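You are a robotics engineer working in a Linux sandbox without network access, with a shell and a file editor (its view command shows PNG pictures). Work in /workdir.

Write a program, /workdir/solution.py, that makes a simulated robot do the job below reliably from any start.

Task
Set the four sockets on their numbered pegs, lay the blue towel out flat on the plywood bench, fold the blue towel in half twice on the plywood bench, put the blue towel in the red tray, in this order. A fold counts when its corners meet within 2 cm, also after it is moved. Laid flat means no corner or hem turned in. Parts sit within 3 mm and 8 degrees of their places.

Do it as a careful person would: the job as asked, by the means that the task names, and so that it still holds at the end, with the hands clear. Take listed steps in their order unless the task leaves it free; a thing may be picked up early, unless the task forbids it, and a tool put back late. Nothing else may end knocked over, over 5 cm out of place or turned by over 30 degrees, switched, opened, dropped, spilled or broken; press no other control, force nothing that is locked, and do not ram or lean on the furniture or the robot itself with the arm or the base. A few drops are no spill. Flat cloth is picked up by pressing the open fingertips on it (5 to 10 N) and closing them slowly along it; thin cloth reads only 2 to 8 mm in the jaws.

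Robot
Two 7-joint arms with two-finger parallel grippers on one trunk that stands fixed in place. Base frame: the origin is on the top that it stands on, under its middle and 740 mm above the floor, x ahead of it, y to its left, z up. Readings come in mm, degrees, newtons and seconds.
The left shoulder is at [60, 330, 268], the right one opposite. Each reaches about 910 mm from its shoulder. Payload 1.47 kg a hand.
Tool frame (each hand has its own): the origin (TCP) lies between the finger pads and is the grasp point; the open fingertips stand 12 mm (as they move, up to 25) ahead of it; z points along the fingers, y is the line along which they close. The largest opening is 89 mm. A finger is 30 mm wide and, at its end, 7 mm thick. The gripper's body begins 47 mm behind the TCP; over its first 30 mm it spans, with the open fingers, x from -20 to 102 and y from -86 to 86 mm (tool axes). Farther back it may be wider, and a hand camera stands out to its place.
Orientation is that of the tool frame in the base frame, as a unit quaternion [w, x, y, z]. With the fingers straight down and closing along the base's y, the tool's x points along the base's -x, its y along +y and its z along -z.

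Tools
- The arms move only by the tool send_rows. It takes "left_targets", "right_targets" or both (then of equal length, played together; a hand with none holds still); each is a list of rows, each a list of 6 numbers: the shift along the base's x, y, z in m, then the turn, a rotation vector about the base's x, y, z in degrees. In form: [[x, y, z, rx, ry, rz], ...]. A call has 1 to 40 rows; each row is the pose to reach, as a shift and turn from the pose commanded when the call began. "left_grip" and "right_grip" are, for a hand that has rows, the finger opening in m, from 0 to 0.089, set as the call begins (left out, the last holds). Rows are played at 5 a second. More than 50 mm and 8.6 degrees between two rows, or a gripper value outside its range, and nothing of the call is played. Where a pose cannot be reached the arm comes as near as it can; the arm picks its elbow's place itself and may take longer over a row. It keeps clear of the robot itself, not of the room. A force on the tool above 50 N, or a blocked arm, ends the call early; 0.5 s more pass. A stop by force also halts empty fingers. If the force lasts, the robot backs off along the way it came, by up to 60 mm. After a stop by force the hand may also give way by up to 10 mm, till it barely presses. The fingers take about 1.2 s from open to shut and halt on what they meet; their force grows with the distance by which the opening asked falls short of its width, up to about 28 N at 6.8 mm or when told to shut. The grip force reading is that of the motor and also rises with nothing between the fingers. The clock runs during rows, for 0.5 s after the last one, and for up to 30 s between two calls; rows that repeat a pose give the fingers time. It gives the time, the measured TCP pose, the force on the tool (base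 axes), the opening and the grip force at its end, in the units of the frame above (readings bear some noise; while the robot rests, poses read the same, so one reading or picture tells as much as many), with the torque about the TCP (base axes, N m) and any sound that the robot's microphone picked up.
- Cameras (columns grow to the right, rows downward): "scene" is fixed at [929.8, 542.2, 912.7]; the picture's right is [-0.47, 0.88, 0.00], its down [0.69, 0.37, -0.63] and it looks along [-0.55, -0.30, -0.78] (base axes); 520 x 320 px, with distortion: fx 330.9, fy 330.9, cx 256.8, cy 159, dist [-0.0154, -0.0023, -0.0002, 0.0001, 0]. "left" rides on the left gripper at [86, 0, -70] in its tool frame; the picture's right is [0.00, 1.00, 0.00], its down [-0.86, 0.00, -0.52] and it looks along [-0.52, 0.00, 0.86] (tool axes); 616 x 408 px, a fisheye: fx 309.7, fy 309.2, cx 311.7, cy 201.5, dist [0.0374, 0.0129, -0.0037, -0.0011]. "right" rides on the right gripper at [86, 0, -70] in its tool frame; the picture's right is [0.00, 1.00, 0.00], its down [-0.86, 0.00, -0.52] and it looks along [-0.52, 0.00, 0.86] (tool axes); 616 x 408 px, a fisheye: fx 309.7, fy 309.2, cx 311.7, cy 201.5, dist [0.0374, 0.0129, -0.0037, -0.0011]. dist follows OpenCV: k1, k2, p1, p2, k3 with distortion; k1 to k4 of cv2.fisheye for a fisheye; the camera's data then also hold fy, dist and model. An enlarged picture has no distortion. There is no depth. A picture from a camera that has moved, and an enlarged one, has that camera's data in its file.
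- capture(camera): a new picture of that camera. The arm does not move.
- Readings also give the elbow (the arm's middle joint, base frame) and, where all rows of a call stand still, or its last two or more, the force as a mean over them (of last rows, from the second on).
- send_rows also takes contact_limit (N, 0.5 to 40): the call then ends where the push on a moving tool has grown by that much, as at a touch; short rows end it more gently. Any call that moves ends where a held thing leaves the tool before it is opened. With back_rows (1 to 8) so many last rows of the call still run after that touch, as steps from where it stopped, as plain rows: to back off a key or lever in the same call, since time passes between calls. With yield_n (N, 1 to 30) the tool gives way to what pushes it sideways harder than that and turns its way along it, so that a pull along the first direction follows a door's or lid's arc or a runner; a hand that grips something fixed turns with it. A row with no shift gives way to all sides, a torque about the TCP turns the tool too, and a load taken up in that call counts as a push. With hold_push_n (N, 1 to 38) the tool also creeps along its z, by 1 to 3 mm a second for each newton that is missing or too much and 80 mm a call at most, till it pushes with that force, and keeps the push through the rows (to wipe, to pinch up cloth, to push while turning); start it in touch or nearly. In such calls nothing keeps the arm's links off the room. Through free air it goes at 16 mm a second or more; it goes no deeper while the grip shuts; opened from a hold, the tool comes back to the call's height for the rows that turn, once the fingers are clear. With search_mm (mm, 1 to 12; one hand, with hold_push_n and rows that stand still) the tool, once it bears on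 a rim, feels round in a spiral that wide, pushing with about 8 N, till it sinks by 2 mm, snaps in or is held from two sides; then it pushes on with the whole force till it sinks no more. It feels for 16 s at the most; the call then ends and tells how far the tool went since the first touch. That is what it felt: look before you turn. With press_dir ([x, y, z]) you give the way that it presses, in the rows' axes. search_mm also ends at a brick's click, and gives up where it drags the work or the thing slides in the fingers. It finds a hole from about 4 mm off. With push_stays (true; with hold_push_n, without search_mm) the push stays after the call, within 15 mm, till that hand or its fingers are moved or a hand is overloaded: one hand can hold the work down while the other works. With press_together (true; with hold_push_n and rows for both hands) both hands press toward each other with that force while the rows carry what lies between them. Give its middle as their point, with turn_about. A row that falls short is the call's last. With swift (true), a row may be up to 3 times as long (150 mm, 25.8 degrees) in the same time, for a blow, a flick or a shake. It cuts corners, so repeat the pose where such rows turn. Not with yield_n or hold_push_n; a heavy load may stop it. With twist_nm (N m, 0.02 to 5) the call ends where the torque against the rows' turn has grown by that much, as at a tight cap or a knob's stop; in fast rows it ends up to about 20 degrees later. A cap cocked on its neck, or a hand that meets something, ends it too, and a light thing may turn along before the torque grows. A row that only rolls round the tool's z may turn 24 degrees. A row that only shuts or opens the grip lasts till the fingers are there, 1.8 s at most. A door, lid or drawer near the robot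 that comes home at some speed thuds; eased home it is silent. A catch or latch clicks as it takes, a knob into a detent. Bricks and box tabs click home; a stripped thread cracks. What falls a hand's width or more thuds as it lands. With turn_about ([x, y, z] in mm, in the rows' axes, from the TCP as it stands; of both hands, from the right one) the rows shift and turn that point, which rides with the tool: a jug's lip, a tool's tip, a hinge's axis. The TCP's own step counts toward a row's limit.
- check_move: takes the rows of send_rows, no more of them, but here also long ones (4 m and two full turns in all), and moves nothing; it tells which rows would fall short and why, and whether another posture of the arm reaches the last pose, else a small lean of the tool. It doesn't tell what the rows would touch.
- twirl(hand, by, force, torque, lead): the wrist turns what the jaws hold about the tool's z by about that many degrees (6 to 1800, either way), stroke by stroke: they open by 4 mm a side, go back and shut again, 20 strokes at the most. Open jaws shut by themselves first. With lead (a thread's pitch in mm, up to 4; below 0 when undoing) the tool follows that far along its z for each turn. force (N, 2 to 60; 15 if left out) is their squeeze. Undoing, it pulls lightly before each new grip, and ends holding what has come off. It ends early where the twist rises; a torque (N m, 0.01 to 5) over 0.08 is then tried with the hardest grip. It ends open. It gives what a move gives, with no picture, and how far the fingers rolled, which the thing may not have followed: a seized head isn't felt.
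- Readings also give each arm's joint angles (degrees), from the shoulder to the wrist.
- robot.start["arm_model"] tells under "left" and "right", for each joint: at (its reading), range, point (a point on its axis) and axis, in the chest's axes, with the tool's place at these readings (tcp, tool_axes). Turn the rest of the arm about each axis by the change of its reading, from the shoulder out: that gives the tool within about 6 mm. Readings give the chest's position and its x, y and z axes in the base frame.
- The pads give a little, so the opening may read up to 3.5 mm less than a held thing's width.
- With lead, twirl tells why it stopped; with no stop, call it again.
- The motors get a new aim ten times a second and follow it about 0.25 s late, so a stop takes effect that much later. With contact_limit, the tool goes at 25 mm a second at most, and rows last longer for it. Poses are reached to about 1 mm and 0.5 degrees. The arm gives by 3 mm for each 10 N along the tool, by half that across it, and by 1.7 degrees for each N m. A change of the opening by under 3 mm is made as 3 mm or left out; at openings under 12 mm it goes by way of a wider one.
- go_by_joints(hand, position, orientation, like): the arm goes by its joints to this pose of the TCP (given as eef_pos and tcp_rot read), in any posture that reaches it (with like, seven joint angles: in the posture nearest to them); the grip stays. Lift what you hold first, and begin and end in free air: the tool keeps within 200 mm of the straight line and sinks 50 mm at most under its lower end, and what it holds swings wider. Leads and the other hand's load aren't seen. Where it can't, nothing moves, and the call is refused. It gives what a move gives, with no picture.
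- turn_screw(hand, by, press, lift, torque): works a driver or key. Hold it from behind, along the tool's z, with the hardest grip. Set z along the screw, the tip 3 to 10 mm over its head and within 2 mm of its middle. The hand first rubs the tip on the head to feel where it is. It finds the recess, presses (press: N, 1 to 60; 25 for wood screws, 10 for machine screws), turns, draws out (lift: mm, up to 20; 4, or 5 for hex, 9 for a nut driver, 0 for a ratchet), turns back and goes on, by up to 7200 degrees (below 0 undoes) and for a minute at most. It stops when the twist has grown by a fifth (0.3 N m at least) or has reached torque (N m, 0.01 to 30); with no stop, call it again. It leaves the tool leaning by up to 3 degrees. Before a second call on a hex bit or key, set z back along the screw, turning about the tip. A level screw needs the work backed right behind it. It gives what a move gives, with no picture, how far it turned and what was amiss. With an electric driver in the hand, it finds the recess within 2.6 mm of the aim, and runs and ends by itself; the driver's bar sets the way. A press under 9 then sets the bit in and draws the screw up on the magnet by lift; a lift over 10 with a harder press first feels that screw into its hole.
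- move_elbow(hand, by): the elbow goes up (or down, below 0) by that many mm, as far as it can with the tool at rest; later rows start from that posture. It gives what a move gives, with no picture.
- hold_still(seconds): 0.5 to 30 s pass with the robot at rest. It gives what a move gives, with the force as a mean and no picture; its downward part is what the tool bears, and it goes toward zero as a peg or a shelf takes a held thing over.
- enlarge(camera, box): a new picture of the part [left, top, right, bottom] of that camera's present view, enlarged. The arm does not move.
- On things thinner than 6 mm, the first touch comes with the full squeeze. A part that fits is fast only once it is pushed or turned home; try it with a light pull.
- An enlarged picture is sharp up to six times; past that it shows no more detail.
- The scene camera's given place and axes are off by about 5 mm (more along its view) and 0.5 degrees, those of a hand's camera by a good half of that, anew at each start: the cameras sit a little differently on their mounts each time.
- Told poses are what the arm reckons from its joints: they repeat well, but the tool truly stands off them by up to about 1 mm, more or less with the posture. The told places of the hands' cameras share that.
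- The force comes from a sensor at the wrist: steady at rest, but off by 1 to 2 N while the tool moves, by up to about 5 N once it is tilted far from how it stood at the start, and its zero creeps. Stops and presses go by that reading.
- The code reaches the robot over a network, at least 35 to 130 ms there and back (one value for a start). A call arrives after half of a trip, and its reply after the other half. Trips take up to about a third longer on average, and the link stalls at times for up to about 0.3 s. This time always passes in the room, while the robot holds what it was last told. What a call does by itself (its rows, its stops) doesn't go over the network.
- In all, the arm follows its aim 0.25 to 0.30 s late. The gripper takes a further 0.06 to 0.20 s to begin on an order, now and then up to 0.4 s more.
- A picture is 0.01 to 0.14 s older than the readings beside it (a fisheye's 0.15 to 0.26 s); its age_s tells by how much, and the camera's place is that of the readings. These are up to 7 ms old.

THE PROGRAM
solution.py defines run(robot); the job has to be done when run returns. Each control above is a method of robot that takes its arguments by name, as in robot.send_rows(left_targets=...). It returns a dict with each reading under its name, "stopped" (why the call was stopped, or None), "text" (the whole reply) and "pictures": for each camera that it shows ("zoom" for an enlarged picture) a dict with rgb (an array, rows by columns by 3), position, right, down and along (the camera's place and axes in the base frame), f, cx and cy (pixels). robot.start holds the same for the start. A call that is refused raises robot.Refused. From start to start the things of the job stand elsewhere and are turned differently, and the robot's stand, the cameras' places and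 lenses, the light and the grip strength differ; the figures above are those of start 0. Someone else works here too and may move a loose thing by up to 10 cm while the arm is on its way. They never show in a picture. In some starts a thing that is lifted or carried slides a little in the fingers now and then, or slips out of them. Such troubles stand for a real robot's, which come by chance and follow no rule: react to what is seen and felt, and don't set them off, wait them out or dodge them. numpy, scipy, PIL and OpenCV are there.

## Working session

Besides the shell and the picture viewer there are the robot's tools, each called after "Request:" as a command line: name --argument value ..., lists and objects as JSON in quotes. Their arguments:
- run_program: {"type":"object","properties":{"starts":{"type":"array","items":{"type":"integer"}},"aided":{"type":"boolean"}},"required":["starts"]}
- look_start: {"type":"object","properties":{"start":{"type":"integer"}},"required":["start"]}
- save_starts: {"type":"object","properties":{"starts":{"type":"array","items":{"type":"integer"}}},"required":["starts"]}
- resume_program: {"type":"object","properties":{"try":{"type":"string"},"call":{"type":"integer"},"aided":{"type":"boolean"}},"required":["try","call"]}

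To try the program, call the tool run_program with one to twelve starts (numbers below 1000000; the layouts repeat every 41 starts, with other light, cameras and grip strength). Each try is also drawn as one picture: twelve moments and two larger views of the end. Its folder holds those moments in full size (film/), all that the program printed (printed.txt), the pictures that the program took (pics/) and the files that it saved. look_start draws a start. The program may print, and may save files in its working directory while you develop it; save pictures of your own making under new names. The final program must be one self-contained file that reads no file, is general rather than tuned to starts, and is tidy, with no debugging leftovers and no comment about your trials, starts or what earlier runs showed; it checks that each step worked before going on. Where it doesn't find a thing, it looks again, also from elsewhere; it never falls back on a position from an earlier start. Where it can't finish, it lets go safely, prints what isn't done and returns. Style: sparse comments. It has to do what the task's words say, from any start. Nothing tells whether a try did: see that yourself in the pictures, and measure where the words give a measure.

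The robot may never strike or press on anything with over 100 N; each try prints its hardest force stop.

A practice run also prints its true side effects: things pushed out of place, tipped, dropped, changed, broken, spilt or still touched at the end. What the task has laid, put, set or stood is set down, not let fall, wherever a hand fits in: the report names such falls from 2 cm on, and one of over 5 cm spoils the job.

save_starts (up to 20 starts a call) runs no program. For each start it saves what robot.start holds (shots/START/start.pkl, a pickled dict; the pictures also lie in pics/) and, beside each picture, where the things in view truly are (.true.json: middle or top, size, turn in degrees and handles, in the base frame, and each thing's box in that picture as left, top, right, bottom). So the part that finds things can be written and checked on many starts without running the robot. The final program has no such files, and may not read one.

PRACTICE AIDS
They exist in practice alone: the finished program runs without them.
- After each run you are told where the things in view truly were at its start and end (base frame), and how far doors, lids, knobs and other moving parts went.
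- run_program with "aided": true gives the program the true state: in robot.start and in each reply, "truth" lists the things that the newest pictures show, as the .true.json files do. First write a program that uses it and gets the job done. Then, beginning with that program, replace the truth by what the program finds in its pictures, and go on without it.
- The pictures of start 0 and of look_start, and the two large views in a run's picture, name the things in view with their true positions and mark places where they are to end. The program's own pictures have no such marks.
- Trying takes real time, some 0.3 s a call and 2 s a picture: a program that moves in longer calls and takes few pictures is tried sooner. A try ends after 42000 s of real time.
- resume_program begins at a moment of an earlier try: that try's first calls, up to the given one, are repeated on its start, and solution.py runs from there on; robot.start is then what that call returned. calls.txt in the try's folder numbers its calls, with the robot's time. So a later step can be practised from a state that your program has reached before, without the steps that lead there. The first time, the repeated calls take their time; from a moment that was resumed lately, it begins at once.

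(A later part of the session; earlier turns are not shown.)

```bash
cd /workdir; cat src/arms.py; cat src/cloth.py
```

```text
def fingertip(opening):
    return 25 - 13 * (opening / OPEN) ** 2.6


def hand_points(opening):
    """The hand's outside, in tool axes."""
    steps = ((0, 0), (7, 0), (7, 9), (13, 19), (13, 32), (23, 42), (38, 58))
    fingers = [(x, side * (opening / 2 + out), fingertip(opening) - back)
               for x in np.linspace(-15, 15, 5) for out, back in steps for side in (1, -1)]
    blocks = (((-20, 20), (-45, -15, 15, 45), (-47,)), ((-38, 38), (-45, -15, 15, 45), (-70, -100, -150, -210)),
              ((-72,), (-25, 0, 25), (-85, -105, -125)), ((55, 75, 102), (-18, 0, 18), (-52, -85)))
    return np.array(fingers + [p for block in blocks for p in itertools.product(*block)], float)


def hand_gap(a, b):
    if dist(a[:3], b[:3]) > 480:
        return math.inf
    return spatial.distance.cdist(*(p[:3] + tool_rot(p).apply(hand_points(40)) for p in (a, b))).min()


def turn_rate(a, b):
    """By how much the tool would turn from a to b at its highest rate on the way."""
    rots = [tool_rot(p) for p in np.linspace(a, b, 13)]
    return 12 * math.degrees(max((r * s.inv()).magnitude() for r, s in zip(rots, rots[1:])))


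class Arms:
    """Both arms in absolute terms. Yaw is not wrapped, so that it follows the last joint."""

    def __init__(self, robot):
        self.robot = robot
        self.now = {}
        self.aim = {}
        self.moving = False
        self.note(robot.start)
        model = robot.start["arm_model"]
        self.shoulder = {h: np.array(model[h]["point"][0]) + robot.start["chest position"] for h in HANDS}
        for hand in HANDS:
            sign = -np.sign(model[hand]["axis"][0][2])
            self.aim[hand] = pose(self.pos(hand), 0, self.azimuth(hand, self.pos(hand)) + sign * self.joints(hand)[6])
            self.settle(hand)

    def note(self, reply):
        self.now.update({k: v for k, v in reply.items() if k != "pictures"})
        return reply

    def pos(self, hand):
        return np.array(self.now[hand + "_eef_pos"], float)

    def rot(self, hand):
        w, x, y, z = self.now[hand + "_tcp_rot"]
        return Rotation.from_quat([x, y, z, w])

    def force(self, hand):
        return np.array(self.now[hand + "_wrist_force"], float)

    def width(self, hand):
        return float(self.now[hand + "_grip_width"])

    def joints(self, hand):
        return np.array(self.now[hand + "_joint angles"], float)

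    def outward(self, hand, xy):
        return unit(np.asarray(xy[:2]) - self.shoulder[hand][:2])

    def azimuth(self, hand, xy):
        return heading(self.outward(hand, xy))

    def radius(self, hand, xy):
        return dist(xy[:2], self.shoulder[hand][:2])

    def wrist(self, hand, p):
        """Where the wrist comes to stand, from the shoulder."""
        return p[:3] + swing(p[4:]).apply(at(-76 * self.outward(hand, p), 247)) - self.shoulder[hand]

    def stretch(self, hand, p):
        wrist = self.wrist(hand, p)
        if wrist[2] < 0 and math.hypot(*wrist[:2]) < 300:
            wrist[2] = 0
        return float(np.linalg.norm(wrist))

    def wrist_angles(self, hand, p):
        """About how far the wrist is bent and the last joint stands from its middle, with the elbow up."""
        wrist, plain = self.wrist(hand, p), p[3] - self.azimuth(hand, p)
        span = np.linalg.norm(wrist)
        dip = math.acos(min(1, (span ** 2 + FOREARM ** 2 - UPPER_ARM ** 2) / (2 * FOREARM * span))) - math.asin(wrist[2] / span)
        forearm = tool_rot(p).apply(at(math.cos(dip) * unit(wrist[:2]), -math.sin(dip)), inverse=True)
        return heading((forearm[2], math.hypot(*forearm[:2]))), abs(plain + wrap(heading(forearm) - plain))

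    def strain(self, hand, p):
        """How awkward a pose is for the arm."""
        (bend, twist), stretch = self.wrist_angles(hand, p), self.stretch(hand, p)
        apart = min(self.radius(other(hand), p[:3] + swing(p[4:]).apply(UP * back)) for back in (80, 247))
        if twist > 205 or not 130 < stretch < 665 or apart < 228 or abs(heading(self.wrist(hand, p))) > 135:
            return math.inf
        excess = ((26 - bend) / 3, (twist - 150) / 8, (190 - stretch) / 25, (stretch - 570) / 40, (280 - apart) / 30)
        return (twist / 100) ** 2 + sum(max(0, e) ** 2 for e in excess) + math.hypot(*p[4:]) / 30

    def reaching(self, hand, xy, z, yaw=None):
        """Fingers as nearly down as the arm's length allows."""
        yaw = self.aim[hand][3] if yaw is None else yaw
        out = self.outward(hand, xy)
        sense = 1 if self.stretch(hand, pose(xy, z, yaw)) > 400 else -1
        for lean in range(0, 64, 3):
            p = pose(xy, z, yaw, sense * lean * out)
            if 190 < self.stretch(hand, p) < 620:
                break
        return p

    def settle(self, hand):
        """Take the measured pose as the commanded one."""
        self.aim[hand] = pose_of(self.pos(hand), self.rot(hand), self.aim[hand][3])

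    def easy_yaw(self, hand, xy, yaw, period=360.0):
        """The equivalent of yaw that keeps the last joint nearest its middle."""
        middle = self.azimuth(hand, xy)
        return middle + wrap(yaw - middle, period)

    def here(self, hand, xy=None, z=None, yaw=None, lean=None):
        now = self.aim[hand]
        return pose(now if xy is None else xy, now[2] if z is None else z,
                    now[3] if yaw is None else yaw, now[4:] if lean is None else lean)

    def rows(self, hand, poses):
        """Past half a turn the rotation vector grows on instead of flipping."""
        start, turn, rows = self.aim[hand], np.zeros(3), []
        for p in poses:
            short = (tool_rot(p) * tool_rot(start).inv()).as_rotvec(degrees=True)
            turn = min(short, short - 360 * unit(short), key=lambda v: dist(v, turn))
            rows.append(np.r_[(p[:3] - start[:3]) / 1000, turn].tolist())
        return rows

    def send(self, tracks, grips=None, **options):
        """One call; tracks maps a hand to its poses, row by row. Tells whether it was cut short."""
        for hand, poses in tracks.items():
            options[hand + "_targets"] = self.rows(hand, poses)
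        for hand, opening in (grips or {}).items():
            options[hand + "_grip"] = float(np.clip(opening, 0, OPEN)) / 1000
        try:
            reply = self.note(self.robot.send_rows(**options))
        except self.robot.Refused as refusal:
            raise Trouble("a move was refused") from refusal
        self.moving = True
        halt = reply["stopped"] or next((key for key in reply if "out of reach" in key), None)
        for hand, poses in tracks.items():
            self.aim[hand] = np.array(poses[-1], float)
            if halt or "hold_push_n" in options:
                self.settle(hand)
        return halt

    def tracks(self, ways, speed):
        """Rows through the way points of each hand, leg by leg in step."""
        here = {h: self.aim[h] for h in ways}
        tracks = {h: [] for h in ways}
        for leg in range(len(next(iter(ways.values())))):
            count = 0
            for h in ways:
                step = ways[h][leg] - here[h]
                sinking = step[2] < 0 and ways[h][leg][2] < 130
                count = max(count, math.ceil(np.linalg.norm(step[:3]) / min(speed / 5, 48) - 0.01),
                            math.ceil(-step[2] / 18 - 0.01) * sinking,
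                            math.ceil(turn_rate(here[h], ways[h][leg]) / 8.3 - 0.01))
            for h in ways:
                tracks[h] += list(np.linspace(here[h], ways[h][leg], count + 1)[1:])
                here[h] = ways[h][leg]
        return {h: t or [ways[h][-1]] for h, t in tracks.items()}

    def way(self, hand, goal, z, start=None):
        """Up to height z, round the arm's own foot, and down."""
        start = self.aim[hand] if start is None else start
        a, b = raised(start, max(0, z - start[2])), raised(goal, max(0, z - goal[2]))
        points, first, last = [a], self.azimuth(hand, a), self.azimuth(hand, b)
        nearest = min(self.radius(hand, p) for p in np.linspace(a, b, 11))
        if nearest < 220 and abs(last - first) > 30:
            for share in np.linspace(0, 1, 2 + int(abs(last - first) / 30))[1:-1]:
                radius = max(230, (1 - share) * self.radius(hand, a) + share * self.radius(hand, b))
                xy = self.shoulder[hand][:2] + radius * toward(first + share * (last - first))
                points.append(np.r_[xy, (a + share * (b - a))[2:]])
        return points + [b, goal]

    def withdraw(self, hand, z):
        """Up to height z; where that is barred, back along the fingers or away from the robot."""
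        for _ in range(4):
            p = self.aim[hand]
            if p[2] > z - 3 or not self.attempt({hand: [self.here(hand, z=z)]}):
                return
            p = self.aim[hand]
            for way in (swing(p[4:]).apply(UP), at(unit(p[:2]), 1), at(self.outward(hand, p), 1),
                        at(self.outward(other(hand), p), 0.3)):
                steps = [p + np.r_[d * way, 0, 0, 0] for d in (10, 20, 30)]
                if self.possible({hand: steps}) and not self.attempt({hand: steps[-1:]}):
                    break

    def astray(self, hand):
        """Whether the upper arm has rolled so far that rows may soon lead nowhere."""
        return abs(self.joints(hand)[2]) > 65

    def lift_elbow(self, hand):
        if self.astray(hand):
            with contextlib.suppress(self.robot.Refused):
                self.note(self.robot.move_elbow(hand=hand, by=200))

    def unwind(self, hand, goal, like):
        self.withdraw(hand, 220)
        x, y, z, w = tool_rot(goal).as_quat()
        try:
            self.note(self.robot.go_by_joints(hand=hand, position=goal[:3].tolist(), orientation=[w, x, y, z], like=like))
        except self.robot.Refused:
            return
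        self.aim[hand], self.moving = goal, True
        self.settle(hand)

    def clashes(self, tracks):
        """Whether these rows bring one hand against the other."""
        least = min(12, hand_gap(*self.aim.values()) - 2)
        return any(hand_gap(*row) < least for row in zip(*(tracks.get(h, itertools.repeat(self.aim[h])) for h in HANDS)))

    def possible(self, ways):
        if self.clashes(self.tracks(ways, 240)):
            return False
        here = {h: self.aim[h] for h in ways}
        tracks = {h: [] for h in ways}
        for leg in zip(*ways.values()):
            if all(np.allclose(p, here[h]) for h, p in zip(ways, leg)):
                continue
            count = 1 + int(max(np.abs(p - here[h])[3:].sum() for h, p in zip(ways, leg)) / 60)
            for h, p in zip(ways, leg):
                tracks[h] += list(np.linspace(here[h], p, count + 1)[1:])
                here[h] = p
        if not any(tracks.values()):
            return True
        picks = np.unique(np.linspace(0, max(map(len, tracks.values())) - 1, 40).round().astype(int))
        try:
            reply = self.robot.check_move(**{h + "_targets": self.rows(h, np.array(t)[picks]) for h, t in tracks.items()})
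        except self.robot.Refused:
            return False
        return not any("fall short" in key for key in reply)

    def attempt(self, ways, speed=240.0, grips=None, **options):
        tracks = self.tracks(ways, speed)
        if self.clashes(tracks):
            return "the hands would touch"
        while True:
            total = len(next(iter(tracks.values())))
            count = 1
            while count < min(40, total) and all(
                    np.abs(t[count][3:] - self.aim[h][3:]).sum() < 170 for h, t in tracks.items()):
                count += 1
            halt = self.send({h: t[:count] for h, t in tracks.items()}, grips, **options)
            if halt or count == total:
                return halt
            tracks, grips = {h: t[count:] for h, t in tracks.items()}, None

    def follow(self, ways, **options):
        halt = self.attempt(ways, **options)
        if halt:
            raise Trouble("a move was cut short: " + halt)

    def move(self, hand, *way, grip=None, **options):
        self.follow({hand: list(way)}, grips=None if grip is None else {hand: grip}, **options)

    def grip(self, hands, opening, rows=1, **options):
        hands = [hands] if isinstance(hands, str) else hands
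        self.send({h: [self.aim[h]] * rows for h in hands}, {h: opening for h in hands}, **options)

    def wait(self, seconds):
        self.note(self.robot.hold_still(seconds=seconds))
        self.moving = False
LONG, SHORT = 450.0, 292.0
TRAY = np.array([310.0, 240.0])


class Tip:
    """A corner of an outline, from the stretch of outline round it."""

    def __init__(self, line, index):
        self.xy = line[index]
        self.ways = [line.take(index + sense * np.arange(240), 0, mode="wrap") for sense in (1, -1)]
        arms = [way[4:31] for way in self.ways]
        self.sides = [unit(arm[-8:].mean(0) - arm[:8].mean(0)) for arm in arms]
        self.inward = unit(self.sides[0] + self.sides[1])
        self.angle = (heading(self.sides[1]) - heading(self.sides[0])) % 360
        self.flaw = abs(self.angle - 90) / 4 + max(
            np.abs((arm - self.xy) @ across(side)).max() for arm, side in zip(arms, self.sides))


class Hem:
    """One side of a square corner, as far as it is seen to run straight."""

    def __init__(self, tip, side):
        self.tip, self.way = tip, tip.ways[side]
        k = 25
        while k < 228 and unit(self.way[k + 10] - self.way[k]) @ unit(self.way[k] - tip.xy) > 0.87:
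            k += 1
        self.along, self.free = unit(self.way[k] - tip.xy), dist(self.way[k + 3], tip.xy)
        self.inside = across(self.along) * (1 - 2 * side)

    def place(self, along, inside):
        return self.tip.xy + along * self.along + inside * self.inside

    def shadow(self, picture):
        """How plainly a dark line runs on where the hem leaves the outline, as it does over a lower layer."""
        along, inside = np.meshgrid(self.free + np.arange(6, 90, 1.5), np.arange(-13, 14), indexing="ij")
        points = np.dstack([self.place(along[..., None], inside[..., None]), np.full(along.shape, 3)])
        light = ndimage.gaussian_filter(np.log(picture.sample(points, picture.light.sum(2)) + 1), (3, 1.3))
        cloth = ndimage.minimum_filter(picture.sample(points, clothy(picture).astype(np.uint8)), 5)
        dip = np.clip((light[:, :-14] + light[:, 14:]) / 2 - light[:, 7:-7], -0.06, 0.06)
        return (dip * cloth[:, :-14] * cloth[:, 14:]).mean(0).max()


class Sheet:
    """The towel's outline as seen from above, counter-clockwise in steps of 2 mm."""

    def __init__(self, bench, pictures, near, z=2.0, half=480, step=2.0):
        grid = Grid(near, half, step)
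        points = grid.points(z)
        blue, best = np.zeros(grid.shape, np.float32), np.zeros(grid.shape)
        for picture in pictures:
            cloth = clothy(picture)
            clear = (cloth | woody(picture) | dyed(picture, 0)).astype(np.uint8)
            clear = cv2.morphologyEx(clear, cv2.MORPH_CLOSE, np.ones((7, 7)))
            clear[:235 if picture.model == "fisheye" else None] = 1
            weight = (picture.sample(points, clear.astype(np.float32)) > 0.99) / np.linalg.norm(points - picture.pos, axis=2)
            blue = np.where(weight > best, picture.sample(points, cloth.astype(np.float32)), blue)
            best = np.maximum(best, weight)
        mask = (blue > 0.5) & ~bench.lookup(bench.wall, points)
        mask = cv2.morphologyEx(mask.astype(np.uint8), cv2.MORPH_CLOSE, np.ones((3, 3)))
        contours = cv2.findContours(mask, cv2.RETR_EXTERNAL, cv2.CHAIN_APPROX_NONE)[0]
        contours = [c for c in contours if cv2.contourArea(c) * step ** 2 > 1200 and bench.lookup(bench.top, grid.xy(c)).any()]
        if not contours:
            raise Trouble("the towel is not in sight")
        contour = max(contours, key=cv2.contourArea)[::-1, 0]
        self.picture, self.grid, self.unseen = pictures[-1], grid, ndimage.binary_dilation(best == 0, np.ones((5, 5)), border_value=1)
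        self.hidden = grid.xy(contour[self.unseen[contour[:, 1], contour[:, 0]]])
        line = ndimage.gaussian_filter1d(grid.xy(contour), 1.0, axis=0, mode="wrap")
        line = np.r_[line, line[:1]]
        run = np.r_[0, np.cumsum(np.linalg.norm(np.diff(line, axis=0), axis=1))]
        self.line = np.column_stack([np.interp(np.arange(0, run[-1], 2), run, v) for v in line.T])
        self.polygon = self.line.astype(np.float32)
        self.area = cv2.contourArea(self.polygon)
        box = cv2.boxPoints(cv2.minAreaRect(self.polygon)).astype(float)
        self.box = box if dist(box[0], box[1]) > dist(box[1], box[2]) else np.roll(box, 1, 0)
        self.middle, self.axis = box.mean(0), unit(self.box[1] - self.box[0])

        a, b = (np.roll(self.line, k, 0) - self.line for k in (-14, 14))
        angles = (np.arctan2(b[:, 1], b[:, 0]) - np.arctan2(a[:, 1], a[:, 0])) % (2 * math.pi)
        sharp = (angles == ndimage.minimum_filter1d(angles, 21, mode="wrap")) & (angles < 2.45)
        self.tips = [Tip(self.line, i) for i in np.flatnonzero(sharp)]

    def depth(self, xy):
        """How far inside the outline a point lies."""
        return cv2.pointPolygonTest(self.polygon, (float(xy[0]), float(xy[1])), True)

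    def nearest(self, xy):
        return self.line[np.argmin(np.linalg.norm(self.line - xy, axis=1))]

    def slide(self, seen, *places):
        """By how much the outline round these places lies elsewhere in a later view."""
        near = (spatial.distance.cdist(self.line, places).min(1) < 70) & ~seen.grid.lookup(seen.unseen, self.line)
        if near.sum() < 10:
            raise Trouble("the towel does not lie as expected")
        points, tree = self.line[near], spatial.cKDTree(seen.line)
        shift = np.zeros(2)
        for _ in range(40):
            gaps, nearest = tree.query(points + shift)
            shift += np.average(seen.line[nearest] - points - shift, 0, 1 / (8 + gaps))
        if np.median(gaps) > 4 or np.linalg.norm(shift) > 30:
            raise Trouble("the towel does not lie as expected")
        return shift

    def hems(self, flaw, free):
        """Those that run from sound, plainly seen corners."""
        tips = [tip for tip in self.tips if tip.flaw < flaw and all(dist(tip.xy, xy) > 10 for xy in self.hidden)]
        return [hem for hem in (Hem(tip, side) for tip in tips for side in (0, 1)) if hem.free > free]

    def covered(self, hem, picture):
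        """Whether another hem crosses over this one."""
        return any(dist(h.place(h.free, 0), hem.place(hem.free, 0)) < 30 and h.shadow(picture) > max(0.012, hem.shadow(picture))
                   for h in self.hems(25, 25))

    def ends(self):
        """The tips that reach farthest into the corners of the outline's box; each two share a long side."""
        ways = [unit(unit(c - self.box[i - 1]) + unit(c - self.box[i - 3])) for i, c in enumerate(self.box)]
        return [Tip(self.line, np.argmax(self.line @ way)) for way in ways]

    def corners(self):
        return np.array([tip.xy for tip in self.ends()])

    def frame(self, length, width):
        """The corners of the rectangle of this size that fits best, minding stray corners little."""
        seen, weights = self.corners() @ [1, 1j], np.ones(4)
        ideal = (np.array([-1, 1, 1, -1]) * length + 1j * np.array([-1, -1, 1, 1]) * width) / 2
        for _ in range(20):
            shape = ideal - np.average(ideal, weights=weights)
            turn = (weights * seen * shape.conj()).sum()
            fit = np.average(seen, weights=weights) + shape * turn / abs(turn)
            weights = 1 / (abs(fit - seen) + 4)
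        return np.column_stack([fit.real, fit.imag])

    def misfit(self, length, width):
        """By how much the outline departs from a rectangle of this size."""
        frame = self.frame(length, width)
        local = (self.line - frame.mean(0)) @ np.array([unit(frame[1] - frame[0]), unit(frame[3] - frame[0])]).T
        rim = (abs(local) - [length / 2, width / 2]).max(1)
        return float(max(np.linalg.norm(frame - self.corners(), axis=1).max(), abs(rim).max()))

    def streak(self, xy):
        """How dark the darkest streak round this place is; ridges and stray hems show so."""
        points = np.array([p for p in Grid(xy, 100, 3).points(4).reshape(-1, 3) if dist(p[:2], xy) < 100 and self.depth(p) > 10])
        light = np.log1p(self.picture.sample(points[None], cv2.GaussianBlur(self.picture.light.sum(2), (0, 0), 2)))[0]
        return np.percentile(points @ np.linalg.lstsq(points, light, rcond=None)[0] - light, 97)

    def faults(self):
        """For each corner of the open towel, how far it is from lying flat: up to 1 passes."""
        corners = self.corners()
        short = [LONG - 8, SHORT - 6] * 2 - np.linalg.norm(np.roll(corners, -1, 0) - corners, axis=1)
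        rim = np.abs([cv2.pointPolygonTest(np.float32(corners), xy.tolist(), True) for xy in self.line])
        owners = spatial.distance.cdist(corners, self.line).argmin(0)
        flaws, dents, streaks = np.array([(tip.flaw, rim[owners == k].max(initial=0), self.streak(tip.xy))
                                          for k, tip in enumerate(self.ends())]).T
        return np.max([np.maximum(short, np.roll(short, 1)), dents, 1.2 * flaws], 0) / 13 + (flaws + dents) / 200 + streaks


class Sight:
    """The line of sight to a hanging corner, and the slopes of its two edges."""

    def __init__(self, picture, mask, tip):
        self.eye, self.ray = picture.pos, unit(tip - picture.pos)
        self.right = at(unit(across(self.ray)), 0)
        self.up = np.cross(self.ray, self.right)
        angles = np.radians(np.arange(-80, 81, 2))
        ring = tip + 22 * (np.outer(np.sin(angles), self.right) + np.outer(np.cos(angles), self.up))
        covered = angles[picture.sample(ring[None], mask)[0] > 0]
        self.slopes = covered[[0, -1]] if len(covered) else np.zeros(2)

    def short(self, tip):
        """Seen edge on, a corner ends too soon."""
        return (self.eye - tip) @ self.up

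    def misfit(self, tip):
        short = self.short(tip)
        return [(self.eye - tip) @ self.right / (2 + max(0, short) / 3), short / (9 if short > 0 else 1.5)]


def low_points(picture, near):
    """The lowest points of the towel that hangs near this place, seen from a little below."""
    blue = cv2.GaussianBlur(picture.tint @ np.float32([-1, 1]), (0, 0), 1)
    dark = -np.log((cv2.GaussianBlur(picture.light[..., 0], (0, 0), 0.7) + 3) / 100)
    likely = (blue + 0.4 * dark > 0.65) & (blue > 0.6)
    likely[240:, abs(np.arange(picture.w) - picture.c[0]) > 95] = False
    core = ndimage.binary_opening(likely & (blue > 0.8), np.ones((3, 3)))
    mask = ndimage.binary_dilation(core, iterations=60, mask=likely).astype(np.uint8)
    upright = Grid((0, picture.pos[2] + 135), (180, 130), 1).points()
    points = at(near, 0) + upright[..., :1] * at(across(unit(picture.pos[:2] - near)), 0) + upright[..., 1:2] * UP
    labels = ndimage.label(picture.sample(points, mask))[0]
    body = labels == 1 + np.argmax(np.bincount(labels.ravel(), minlength=2)[1:])
    if body.sum() < 500 or body[0].any():
        return []
    bottom = np.where(body.any(0), body.argmax(0), 999)
    lows, count = ndimage.label((bottom == ndimage.minimum_filter1d(bottom, 31)) & (bottom < bottom.min() + 35))
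    columns = [int(np.median(np.flatnonzero(lows == k + 1))) for k in range(count)]
    return [Sight(picture, mask, points[bottom[u], u]) for u in sorted(columns, key=lambda u: bottom[u])[:3]]


class Tail:
    """The square corner that best explains some sights: its tip, a point just inside it and the heading of its plane."""

    def __init__(self, views, near):
        def fit(sights):
            def misfit(tip):
                return np.r_[np.ravel([s.misfit(tip) for s in sights]), (tip[:2] - near[:2]) / 80]

            return optimize.least_squares(misfit, near, loss="soft_l1"), sights

        found, sights = min(map(fit, itertools.product(*views)), key=lambda f: f[0].cost + f[0].x[2] / 15)
        self.tip, self.doubt = found.x, found.cost
        tilts = range(-40, 41, 8)
        guesses = np.array(list(itertools.product(range(0, 180, 5), tilts, tilts, (29, 37, 45))))
        turns, half = Rotation.from_euler("ZXY", guesses[:, :3], degrees=True), np.radians(guesses[:, 3])
        hems = np.array([turns.apply(np.c_[side * np.sin(half), 0 * half, np.cos(half)]) for side in (1, -1)])
        cost = (((guesses[:, 1:] - [0, 0, 45]) / [15, 15, 8]) ** 2).sum(1)
        for s in sights:
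            slopes = np.sort(np.arctan2(hems @ s.right, hems @ s.up), axis=0).T
            errors = slopes - (s.slopes if s.short(self.tip) < 6 else slopes.mean(1, keepdims=True))
            cost += 3 * np.log1p((errors / 0.2) ** 2).sum(1)
        best = np.argmin(cost)
        self.plane, self.hold = guesses[best, 0], self.tip + 19 * unit(hems[:, best].sum(0))


class Tray:
    """The rectangle that best parts red from plywood."""

    def __init__(self, pictures, near):
        grid = Grid(near, 360, 3)
        red = sum(p.sample(grid.points(24), dyed(p, 0).astype(np.float32) - woody(p)) for p in pictures)
        offsets = Grid((0, 0), 225, 3).points()[..., :2]
        best = -math.inf
        for yaw in range(0, 180, 2):
            self.middle, self.yaw = np.zeros(2), yaw
            gap = self.gap(offsets)
            score = cv2.filter2D(red, -1, -np.sign(gap) * np.where(abs(gap) < 20, 1, 0.2 * (gap < 0)))
            if score.max() > best:
                best, found = score.max(), (grid.xy(np.unravel_index(score.argmax(), score.shape)[::-1]), yaw)
        self.middle, self.yaw = found
        self.sure = best > 1500

    def gap(self, xy):
        """How far outside the rim these points lie."""
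        e = toward(self.yaw)
        return (abs((xy - self.middle) @ np.array([e, across(e)]).T) - TRAY / 2).max(-1)
```

```bash
cd /workdir; cat sum.py; echo ------; cat tmp/dd.py; echo -----; python3 sum.py 135; python3 tmp/dd.py 134; python3 tmp/dd.py 133
```

```text
import sys,re,glob
# sum.py run-prefix : one line per run of the steps and looks
for d in sorted(sum((glob.glob(f'runs/{a}*') for a in sys.argv[1:]),[])):
    out=[]; L=open(d+'/log.txt').read().split('\n')
    for i,l in enumerate(L):
        m=re.search(r'#(\d+)\] LOOK Sheet\(area ([\d.]+).*misfit \[(\d+), (\d+), (\d+)\]',l)
        if m:
            g=re.search(r'\]\] ([\d.]+) ([\d.]+) 01.*\[(.*)\]',L[i+1]); mis=min(map(int,m.groups()[2:]))
            gs=[int(x) for x in g.group(3).split(',')] if g else []
            out.append(f"#{m.group(1)}:{float(m.group(2)):.0f}%"+(f"/f{max(map(float,l.split('faults')[1].strip(' []').split()))}" if float(m.group(2))>85 and 'faults' in l else f"/m{mis}" if mis<30 else "")+(f"/g{[x for x in gs if x<70]}".replace(' ','') if mis<22 and any(x<70 for x in gs) else ""))
        elif 'STEP' in l:
            s=l.split('STEP ')[1]
            if not out or out[-1]!=s: out.append(s if 'sockets' not in s else 'S@'+l[1:].split('.')[0])
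        elif 'TROUBLE' in l:
            s='!'+l.split('TROUBLE')[1].split(':',1)[-1].strip().replace('the towel','T')[:48]+'!'
            if not out or out[-1]!=s: out.append(s)
        elif l.startswith('END'): out.append(l)
    print(d[5:], ' '.join(out).replace('catch take_peak','M').replace('gather ','G'))
------
import sys,re,glob,numpy as np
np.set_printoptions(suppress=True,precision=0,linewidth=220)
def C(l): return np.array(eval(re.search(r'T (\[\[.*\]\])',l)[1]),float)
def U(v): return v/np.linalg.norm(v)
for d in sorted(sum((glob.glob(f'runs/{a}*') for a in sys.argv[1:]),[])):
    L=open(d+'/log.txt').read().split('\n'); B=None
    for i,l in enumerate(L):
        if 'STEP fold' in l: flat=C(next(x for x in L[i::-1] if ' T [[' in x))[:,:2]
        if 'take  -> {left' in l and 'right' in l:
            P=np.array([np.array(x.split(),float) for x in re.findall(r'\(\[(.*?)\]',l)]); T=P[:,:2]+24*np.sin(np.radians(P[:,4:]))-np.array([8*U(p[4:]) if abs(p[4:]).max()>1 else [0,0] for p in P])
        if 'lay  -> Over' in l:
            m=re.search(r'Over\((\w+) skew (-?\d+).*near \[(.*?)\] far \[(.*?)\]',l); near,far=(np.array(m[k].split(),float) for k in (3,4))
            out=U(near-far); s=np.sign(int(m[2])); n=s*np.array([-out[1],out[0]]); B=np.array([out,n]).T
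            hang=C(next(x for x in L[i::-1] if 'HANG T' in x))
        if B is not None and l.split()[:2]==['prerelease','T']:
            c=C(l); f=sorted(np.argsort(c[:,:2]@out)[:2],key=lambda i:c[i,2]); nU,nL,fL,fU=3-f[1],3-f[0],f[0],f[1]; pre=c[:,:2]@B
        if B is not None and l.split()[:2]==['bite','T']:
            b=C(l)[:,:2]@B; B=None
            o=U(T[0]-T[1])*(1 if m[1]=='left' else -1); u=np.array([-o[1],o[0]]); q=np.c_[(flat-T[0])@o,-abs((flat-T[0])@u)]; h=np.c_[hang[:,:2]@o,hang[:,2]]
            D=lambda q:'d %3.0f %3.0f n %3.0f %3.0f'%(q[nL,0]-q[nU,0],q[fL,0]-q[fU,0],q[nL,1]-q[nU,1],q[fL,1]-q[fU,1])
            print(d[5:].ljust(13),m[1][0],m[2],'ang %4.0f'%np.degrees(np.arctan2(o[1],o[0])),'| flat',D(q),'| hang',D(h),'| laid',D(pre),'| bite',D(b))
-----
135_start300 S@112 #27:25% GM M !T cannot be lifted there! Gcatch !a move was cut short: right hand out of reach, a! GM catch !a move was cut short: right hand out of reach, a! #48:60% GM unpinch #58:90%/f4.7 spread unpinch #61:99%/f0.5 smooth #64:95%/f0.6 fold #68:26%/m11 stow #72:26%/m10 DONE END 902.0
135_start301 S@123 #27:25% GM unpinch !a move was cut short: right hand out of reach, a! Gcatch !a move was cut short: right hand out of reach, a! Gcatch !a move was cut short: right hand out of reach, a! #37:15% GM M unpinch #57:96%/f3.1 spread unpinch #60:98%/f2.2 spread unpinch #63:98%/f2.2 spread unpinch #66:98%/f2.2 flatten #68:98%/f2.2 GM M M unpinch #92:96%/f3.0 flatten #94:97%/f2.9 spread unpinch #97:95%/f2.0 flatten #99:94%/f3.1 spread unpinch #102:88%/f5.9 spread unpinch #105:92%/f6.2 G!no corner lies open! !end T is not laid out and folded! END 1326.4
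135_start302 S@152 #34:27% GM unpinch #47:93%/f3.6 spread unpinch #50:95%/f2.8 flatten #52:95%/f2.6 spread unpinch #55:98%/f0.8 smooth #58:96%/f0.7 fold #62:25%/m5 stow #66:26%/m5 DONE END 698.4
135_start303 S@115 #27:25% GM unpinch #40:97%/f0.6 smooth #43:98%/f0.6 fold #47:26%/m5 stow #51:26%/m10 DONE END 503.2
135_start304 S@124 #33:24% GM unpinch #46:95%/f2.3 flatten #48:96%/f1.2 flatten #50:98%/f0.6 smooth #53:97%/f0.5 fold #57:26%/m7 stow #61:26%/m7 DONE END 564.1
135_start305 S@175 #34:25% GM M unpinch #54:89%/f5.3 spread unpinch #57:96%/f2.7 flatten #59:96%/f2.5 spread unpinch #62:98%/f1.0 smooth #65:96%/f0.5 fold #69:25%/m5 stow #73:25%/m8 DONE END 781.6
135_start306 S@124 #27:25% GM unpinch #40:98%/f0.6 smooth #43:96%/f0.6 fold #47:26%/m4 stow #51:26%/m6 DONE END 521.7
135_start307 S@114 #27:27% GM unpinch #40:98%/f0.5 smooth #43:94%/f0.8 fold #47:26%/m4 stow #51:25%/m10 DONE END 498.6
135_start308 S@126 #27:25% GM M M M unpinch #54:73% spread !the pinch is empty! #57:73% GM M catch !a move was cut short: right hand out of reach, a! GM M M M unpinch #96:93%/f1.7 flatten #98:97%/f1.5 spread !T slipped! GM !T slipped! !end T is not laid out and folded! END 1292.2
135_start309 S@109 #27:24% GM M unpinch #44:93%/f3.6 spread unpinch #47:98%/f1.5 flatten #49:99%/f1.5 spread unpinch #52:91%/f3.1 spread unpinch #55:100%/f1.3 flatten #57:100%/f1.2 smooth #60:97%/f1.1 fold #64:28% GM M unpinch #94:92%/f2.1 flatten #96:92%/f2.2 spread unpinch #99:91%/f4.0 spread unpinch #102:90%/f6.0 spread unpinch #105:99%/f1.4 smooth #108:96%/f1.3 fold #112:25%/m5 stow #116:26%/m6 DONE END 1474.7
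135_start310 S@119 #27:25% GM unpinch #43:97%/f0.9 smooth #46:94%/f0.7 smooth !T is out of reach! #47:94%/f0.7 fold #51:25%/m4 stow #55:25%/m4 DONE END 533.1
135_start325 S@125 #26:26% GM M M unpinch #44:84% spread !a move was cut short: stopped in row 3 (left han! #47:90%/f5.2 spread unpinch #50:92%/f4.6 spread !T slipped! GM unpinch #64:97%/f0.7 fold !T is out of reach! !end T is not laid out and folded! END 681.8
134_start205  l 20 ang  140 | flat d -27 -28 n   1   3 | hang d -10 -11 n  -1   0 | laid d   1  -4 n   0  -1 | bite d  -1  -4 n   0  -1
134_start206  l 20 ang  143 | flat d  13  13 n  -4  -2 | hang d   7   5 n  -3   1 | laid d  10  10 n   9   1 | bite d   9  10 n   3   1
134_start208  l 20 ang   39 | flat d   6   6 n   1  -1 | hang d   2   2 n   1  -1 | laid d   1   3 n  12   1 | bite d   2   2 n   4   0
134_start209  l 20 ang  129 | flat d -17 -13 n  -9  -2 | hang d -11  -1 n   2   0 | laid d   1   2 n   5   0 | bite d  -1   2 n   4   0
134_start211  l 25 ang    0 | flat d  14  18 n   1  -5 | hang d   2   2 n  -3  -2 | laid d   9  10 n  -8  -5 | bite d  15  10 n -14  -5
134_start212  l 20 ang  144 | flat d -10  -9 n  -4  -3 | hang d  -2  -0 n   2  -1 | laid d   8   5 n  19  -1 | bite d   8   5 n  19  -0
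134_start213  l 20 ang  141 | flat d -28 -37 n  -7  -7 | hang d -11 -19 n   1  -6 | laid d -15 -25 n  -8  -7 | bite d -16 -26 n  -4  -6
134_start218  r -25 ang   -2 | flat d   8   6 n  -5  -3 | hang d   4   4 n   2   0 | laid d   2   3 n   8   1 | bite d   1   3 n   4   1
134_start235  l 25 ang    2 | flat d   1   3 n  -3  -1 | hang d   1   2 n  -2   1 | laid d   3   0 n   1   1 | bite d   1   0 n   4   1
133_start130  l 20 ang  140 | flat d   5   6 n   2   1 | hang d   4   2 n  -2   1 | laid d   9  10 n   3  -0 | bite d  21   9 n   6  -1
133_start131  l 20 ang  140 | flat d -16 -22 n  -1  -1 | hang d  -7 -14 n   1   3 | laid d -11 -15 n  -6   1 | bite d -12 -15 n  -4   3
133_start132  l 20 ang  139 | flat d  -8 -10 n  -2  -1 | hang d  -1  -1 n  -1   0 | laid d  -6  -1 n  14   3 | bite d   0  -2 n   3   3
133_start132  l 20 ang   33 | flat d  -5  -7 n   4  -2 | hang d  -8 -11 n  -2  -3 | laid d  -1  -8 n  -0   0 | bite d  -2  -8 n   3   0
133_start133  l 20 ang  140 | flat d  -2   4 n  -1   6 | hang d   2   5 n  -2   2 | laid d   9  12 n   5  -0 | bite d  10  12 n   5  -0
133_start135  l 20 ang   40 | flat d   8   8 n   1   6 | hang d   3   6 n   1   1 | laid d   0   2 n  10   2 | bite d   1   2 n   0   2
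133_start137  l 20 ang   38 | flat d  16  19 n  -0  -0 | hang d   5   6 n   0   1 | laid d  -0   5 n  11   3 | bite d   3   5 n   3   3
133_start138  l 20 ang   40 | flat d  12  16 n   7   2 | hang d   1  -4 n   2  -2 | laid d  -1   3 n   7   1 | bite d  -0   3 n   7   1
133_start139  l 20 ang   37 | flat d -12  -9 n   0  10 | hang d  -4   1 n   2   7 | laid d  -0  -7 n   1   1 | bite d   0  -7 n   8   2
133_start141  l 20 ang   39 | flat d  16  20 n   4   4 | hang d   4   9 n   1   0 | laid d   2   7 n   8   0 | bite d   2   7 n   5   0
```

```bash
cd /workdir; ls runs/135_start305; cat exp/e30.py exp/e51.py exp/e80.py; cat src/dbg2.py | head -70
```

```text
001_left.pkl
002_right.pkl
003_left.pkl
004_right.pkl
005_left.pkl
006_right.pkl
007_right_zoom.pkl
008_left_zoom.pkl
009_left_zoom.pkl
010_left_zoom.pkl
011_right_zoom.pkl
012_right_zoom.pkl
013_right_zoom.pkl
014_right_zoom.pkl
015_right_zoom.pkl
016_right_zoom.pkl
017_right_zoom.pkl
018_right_zoom.pkl
019_right.pkl
020_left.pkl
021_right.pkl
022_left.pkl
023_right.pkl
024_right_zoom.pkl
025_right_zoom.pkl
026_right_zoom.pkl
027_left.pkl
028_right.pkl
029_left.pkl
030_right.pkl
031_left.pkl
032_right.pkl
033_left.pkl
034_left.pkl
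035_right.pkl
036_left.pkl
037_left.pkl
038_left.pkl
039_left.pkl
040_left.pkl
041_left.pkl
042_right.pkl
043_right.pkl
044_right.pkl
045_right.pkl
046_right.pkl
047_right.pkl
048_left.pkl
049_left.pkl
050_left.pkl
051_left.pkl
052_right.pkl
053_right.pkl
054_left.pkl
055_left.pkl
056_right.pkl
057_left.pkl
058_left.pkl
059_left.pkl
060_left.pkl
061_right.pkl
062_left.pkl
063_left.pkl
064_right.pkl
065_left.pkl
066_left.pkl
067_right.pkl
068_right.pkl
069_right.pkl
070_left.pkl
071_left.pkl
072_right.pkl
073_left.pkl
calls.txt
film
film.png
log.txt
pics
printed.txt
solution.py
def _step(cls, *names):
    for name in names:
        def w(f, name=name):
            def g(self, *a, **k):
                log(f"[{self.arms.now['t']} #{_n[0]}] STEP {name}")
                try:
                    return f(self, *a, **k)
                except Trouble as e:
                    log(f"[{self.arms.now['t']} #{_n[0]}] TROUBLE in {name}: {e}"); raise
            return g
        setattr(cls, name, w(cls.__dict__[name]))
_step(TowelFolder, "gather", "take_peak", "spread", "fold", "stow", "flatten", "smooth"); _step(ClothHands, "catch", "unpinch")
def _watch(cls, *names):
    for name in names:
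        def w(f, name=name):
            def g(self, *a, **k):
                try:
                    return f(self, *a, **k)
                except Trouble as e:
                    log(f"[{self.arms.now['t']} #{_n[0]}] TROUBLE in {name}: {e}"); raise
            return g
        setattr(cls, name, w(cls.__dict__[name]))
_watch(TowelFolder, "look"); _watch(ClothHands, "take"); _watch(SocketSetter, "step")
_look3 = TowelFolder.look
def _look4(self):
    if self.arms.now["t"] > TMAX: raise SystemError("late")
    return _look3(self)
TowelFolder.look = _look4
TMAX = 9999
_ho = ClothHands.hoist
def _ho2(self, *a, **k):
    r = _ho(self, *a, **k); A = self.arms; snap(A, (*self.line()[0], a[0] / 2), 280); gaps(A, "   HANG"); return r
ClothHands.hoist = _ho2
_f1 = _fmt
def _fmt(v):
    if isinstance(v, Tail): return f"Tail({v.tip.round()} d{v.doubt:.1f})"
    return _f1(v)
trace(ClothHands, "find_tail", "tauten", "level", args=False)
_ft = ClothHands.find_tail
def _ft2(self, *a):
    r = _ft(self, *a)
    if truth(self.arms, "towel"): C = corners(self.arms); log("    TAIL", C[np.argsort(C[:, 2])[:2]].astype(int).tolist(), "hold z", max(self.arms.aim[h][2] for h in HANDS).round())
    return r
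ClothHands.find_tail = _ft2
_adv = TowelFolder.advance
def _adv2(self, sheet):
    t = sheet.ends(); log("   BIAS", self.stretched, round(dist(t[0].xy, t[2].xy) - dist(t[1].xy, t[3].xy)))
    return _adv(self, sheet)
TowelFolder.advance = _adv2
def gaps(A, tag=""):
    if not truth(A, "towel"): return
    C = corners(A); log(tag, "T", C.astype(int).tolist(), truth(A, "towel")[0]["lies_open"], truth(A, "towel")[0]["top_z"], "01,23,03,12,02,13:", [round(dist(C[i], C[j])) for i, j in ((0, 1), (2, 3), (0, 3), (1, 2), (0, 2), (1, 3))])
_f0 = _fmt
def _fmt(v):
    if isinstance(v, Tip): return f"Tip({v.xy.round()} a{v.angle:.0f} f{v.flaw:.0f})"
    if isinstance(v, Sheet): return f"Sheet(area {v.area / 1314:.1f} box {dist(*v.box[:2]):.0f}x{dist(*v.box[1:3]):.0f} hid {len(v.hidden)} {' '.join(_fmt(t)[3:] for t in v.tips)})"
    if isinstance(v, Hem): return f"Hem({v.tip.xy.round()} {heading(v.along):.0f} free {v.free:.0f})"
    if isinstance(v, Overhang): return f"Over({v.keeper} skew {v.skew} edge {v.edge.round()} near {v.near.round()} far {v.far.round()})"
    if isinstance(v, Landing): return f"Land({v.end.round()} {v.angle} n {v.n.round(1)})"
    if isinstance(v, Tray): return f"Tray({v.middle.round()} {v.yaw} {v.sure})"
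    return _f0(v)
_look = TowelFolder.look
def _look2(self):
    s = _look(self); log(f"[{self.arms.now['t']} #{_n[0]}] LOOK", _fmt(s), "misfit", [round(s.misfit(*d)) for d in ((450, 292), (292, 225), (225, 146))], "faults", s.faults().round(1)); gaps(self.arms); return s
TowelFolder.look = _look2
_tray = Tray.__init__
def _tray2(self, *a):
    _tray(self, *a); log("TRAY", _fmt(self), [(t["top"], t["yaw"]) for t in truth(_A[0], "tray") if "top" in t])
Tray.__init__ = _tray2
SNAP = [True]
def _snapper(cls, name, z=80):
    f = cls.__dict__[name]
    def g(self, *a, **k):
        r = f(self, *a, **k)
        if SNAP[0]: snap(self.arms, (*self.centre, z), 380)
        return r
    setattr(cls, name, g)
trace(ClothHands, "lay", "take", "hoist", args=False); trace(Arms, "unwind")
_ov = TowelFolder.overhead
def _ov2(self, xy, z):
    r = _ov(self, xy, z)
    if z == 260: log(f"[{self.arms.now['t']} #{_n[0]} cpu0] peek"); gaps(self.arms, "   PEEK")
    return r
TowelFolder.overhead = _ov2
import os
def start_towel(robot, plan=True):
    W = Worker(robot); B = W.bench; F = TowelFolder(W)
    for h in HANDS: W.arms.withdraw(h, 120)
    W.arms.note(robot.capture(camera="scene"))
    b = [t for t in W.arms.now["truth"] if "bench" in t["name"]][0]; e = toward(b["yaw"])
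    cam = robot.capture(camera="scene")["pictures"]["scene"]["position"]
    name = "/workdir/tmp/state_%d_%d_%d.pkl" % tuple(cam)
    B.rail = Rail(np.array(b["top"][:2]) - 402 * e - 140 * across(e), b["yaw"] + 90)
    B.sockets = {k: Socket(k, at(B.rail.peg(k), 12)) for k in range(4)}
    if os.path.exists(name):
        bench, eyes, lens, tray = pickle.load(open(name, "rb"))
        B.__dict__.update(bench); W.eyes.error, W.eyes.wood = eyes; W.eyes.lens = {h: Picture(d) for h, d in lens.items()}
        F.tray = Tray.__new__(Tray); F.tray.__dict__.update(tray); F.hands.map_room(F.tray)
        C = corners(W.arms)[:, :2]; F.near, F.axis = C.mean(0), toward(90)
        if plan: F.plan_folds()
        return F
    F.begin()
    pickle.dump(({k: v for k, v in B.__dict__.items() if isinstance(v, np.ndarray)}, (W.eyes.error, W.eyes.wood), {h: p.data for h, p in W.eyes.lens.items()}, F.tray.__dict__), open(name, "wb"))
    return F
def raw(A, hand, half=45, point=None):
    rot = A.rot(hand); q = rot.inv().apply((tips_of(A.aim[hand]) if point is None else point) - A.pos(hand)) - CAMERA_AT
    c = CAMERA_AXES @ q; r = math.hypot(*c[:2]); uv = c[:2] / r * math.atan2(r, c[2]) * 312 + [310, 202]; k = min(200, max(52, half * 310 / np.linalg.norm(q)))
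    uv = np.clip(uv, k, [616 - k, 408 - k])
    if A.moving: A.wait(0.5)
    A.note(A.robot.enlarge(camera=hand, box=[int(v) for v in (uv[0] - k, uv[1] - k, uv[0] + k, uv[1] + k)]))
def quick(robot):
    W = Worker(robot); H = ClothHands(W); return W.arms, H
```

```bash
cd /workdir; ls runs/135_start305/film runs/135_start305/pics | head -40; for r in 300 302 303 304 305 306 307 309 310; do echo == $r; grep -E "BIAS|STEP (smooth|fold|stow)|Over\(" runs/135_start$r/log.txt | tail -8 | cut -c1-150 | tr '\n' ';'; echo; done; cat exp/e78.py exp/full.py exp/e63.py
```

```text
runs/135_start305/film:
00_0s.png
01_40s.png
02_70s.png
03_105s.png
04_132s.png
05_190s.png
06_241s.png
07_334s.png
08_413s.png
09_572s.png
10_672s.png
11_782s.png

runs/135_start305/pics:
000_left.json
000_left.png
000_right.json
000_right.png
000_scene.json
000_scene.png
005_left.json
005_left.png
006_right.json
006_right.png
010_left.json
010_left.png
011_right.json
011_right.png
014_left.json
014_left.png
015_right.json
015_right.png
023_zoom.json
023_zoom.png
031_zoom.json
031_zoom.png
041_zoom.json
041_zoom.png
048_zoom.json
== 300
   BIAS -1.0 2;[708.1 #61] STEP smooth;   BIAS -1.0 28;[740.4 #64] STEP fold;[781.0 #66 cpu0.5] lay  -> Over(right skew -25 edge [503. -38.] near [548. -38.] far [423. 226.]);   BIAS -1.0 -1;[829.1 #68] STEP stow;   BIAS -1.0 10;
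== 302
   BIAS -1.0 -3;[475.5 #55] STEP smooth;   BIAS -1.0 25;[507.3 #58] STEP fold;[551.4 #60 cpu0.3] lay  -> Over(left skew 20 edge [530. -42.] near [561. -73.] far [ 296. -197.]);   BIAS -1.0 3;[604.2 #62] STEP stow;   BIAS -1.0 0;
== 303
   BIAS -1.0 -19;[297.5 #40] STEP smooth;   BIAS -1.0 16;[326.3 #43] STEP fold;[369.7 #45 cpu0.4] lay  -> Over(left skew 20 edge [559.  -9.] near [591. -40.] far [ 326. -164.]);   BIAS -1.0 -3;[419.3 #47] STEP stow;   BIAS -1.0 6;
== 304
   BIAS 1.0 11;[378.2 #50] STEP smooth;   BIAS 1.0 -17;[411.7 #53] STEP fold;[448.7 #55 cpu0.4] lay  -> Over(right skew -25 edge [502. -38.] near [547. -38.] far [424. 227.]);   BIAS 1.0 -2;[500.1 #57] STEP stow;   BIAS 1.0 1;
== 305
   BIAS -1.0 -15;[575.8 #62] STEP smooth;   BIAS -1.0 18;[605.7 #65] STEP fold;[649.8 #67 cpu0.5] lay  -> Over(left skew 20 edge [562.  -5.] near [594. -36.] far [ 329. -160.]);   BIAS -1.0 1;[699.2 #69] STEP stow;   BIAS -1.0 3;
== 306
   BIAS 1.0 24;[313.2 #40] STEP smooth;   BIAS 1.0 -22;[346.1 #43] STEP fold;[387.7 #45 cpu0.5] lay  -> Over(left skew 20 edge [524. -44.] near [555. -75.] far [ 290. -198.]);   BIAS 1.0 2;[441.2 #47] STEP stow;   BIAS 1.0 -4;
== 307
   BIAS 1.0 17;[308.4 #40] STEP smooth;   BIAS 1.0 -30;[336.5 #43] STEP fold;[370.8 #45 cpu0.6] lay  -> Over(left skew 20 edge [540. -31.] near [571. -63.] far [ 307. -186.]);   BIAS 1.0 2;[423.9 #47] STEP stow;   BIAS 1.0 3;
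== 309
   BIAS -1.0 -18;[1271.9 #105] STEP smooth;   BIAS -1.0 15;[1303.8 #108] STEP fold;[1347.8 #110 cpu0.5] lay  -> Over(left skew 20 edge [561.  -8.] near [588. -44.] far [ 330. -164.]);   BIAS -1.0 3;[1397.0 #112] STEP stow;   BIAS -1.0 -1;
== 310
   BIAS 1.0 -32;[359.3 #46] STEP smooth;   BIAS 1.0 -33;[361.6 #47] STEP fold;[399.6 #49 cpu0.5] lay  -> Over(left skew 20 edge [523. -43.] near [555. -75.] far [ 290. -198.]);   BIAS 1.0 1;[450.1 #51] STEP stow;   BIAS 1.0 -3;
_rel = ClothHands.release
def _rel2(self, hands, *a):
    if a:
        A = self.arms; snap(A, tips_of(A.aim[hands[0]]), 150); gaps(A, "   prerelease")
    return _rel(self, hands, *a)
ClothHands.release = _rel2
_so = ClothHands.slip_out
def _so2(self, hand):
    A = self.arms; snap(A, tips_of(A.aim[hand]), 220); gaps(A, "   preslip"); return _so(self, hand)
ClothHands.slip_out = _so2
trace(TowelFolder, "well_folded", args=False)
TMAX = 760
def run(robot):
    W = Worker(robot)
    try:
        SocketSetter(W).set_all()
        log(f"[{W.arms.now['t']} #{_n[0]}] STEP sockets done")
        TowelFolder(W).do_all()
        log("STEP DONE")
    except (Trouble, SystemError) as e:
        log("TROUBLE end", e); print("TROUBLE", e)
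    log("END", W.arms.now["t"])
def _after(cls, name, z=30, half=260):
    f = cls.__dict__[name]
    def g(self, *a, **k):
        try:
            return f(self, *a, **k)
        finally:
            A = self.arms; snap(A, (*corners(A).mean(0)[:2], z) if truth(A, "towel") else (380, 0, z), half); gaps(A, "   " + name)
    setattr(cls, name, g)
_after(ClothHands, "turn_over"); _after(TowelFolder, "find_pairs")
_fp = TowelFolder.find_pairs
def _fp2(self, place):
    log("   pairs planned", place.near, place.far); _fp(self, place); log("   pairs found", place.near, place.far)
TowelFolder.find_pairs = _fp2
trace(TowelFolder, "find_edge"); _after(ClothHands, "bite"); _after(TowelFolder, "carry")
_g0 = gaps
_P = []
def gaps(A, tag=""):
    _g0(A, tag)
    if truth(A, "towel"):
        C = corners(A)[:, :2]; c = np.array(truth(A, "towel")[0]["centre"][:2])
        if dist(C[0], C[2]) < 70 and _P:
            s = _P[0].sense; n = toward(heading(c - C.mean(0)) + s * 33); out = -s * across(n)
            log("   REL (out,n) nearUp nearLow farLow farUp", ((C[_P[1]] - C.mean(0)) @ np.array([out, n]).T).round().astype(int).tolist(), "MAX", round(spatial.distance.pdist(corners(A)).max()))
_fp3 = TowelFolder.find_pairs
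def _fp4(self, place):
    _fp3(self, place); C = corners(self.arms); far = sorted(np.argsort(C[:, :2] @ place.out)[:2], key=lambda i: C[i, 2]); order = [3 - far[1], 3 - far[0], far[0], far[1]]
    _P[:] = [place, order]; B = np.array([place.out, place.n]).T
    log("   REL once near", ((C[order[:2], :2] - place.near) @ B).round().tolist(), "far", ((C[order[2:], :2] - place.far) @ B).round().tolist())
TowelFolder.find_pairs = _fp4
```

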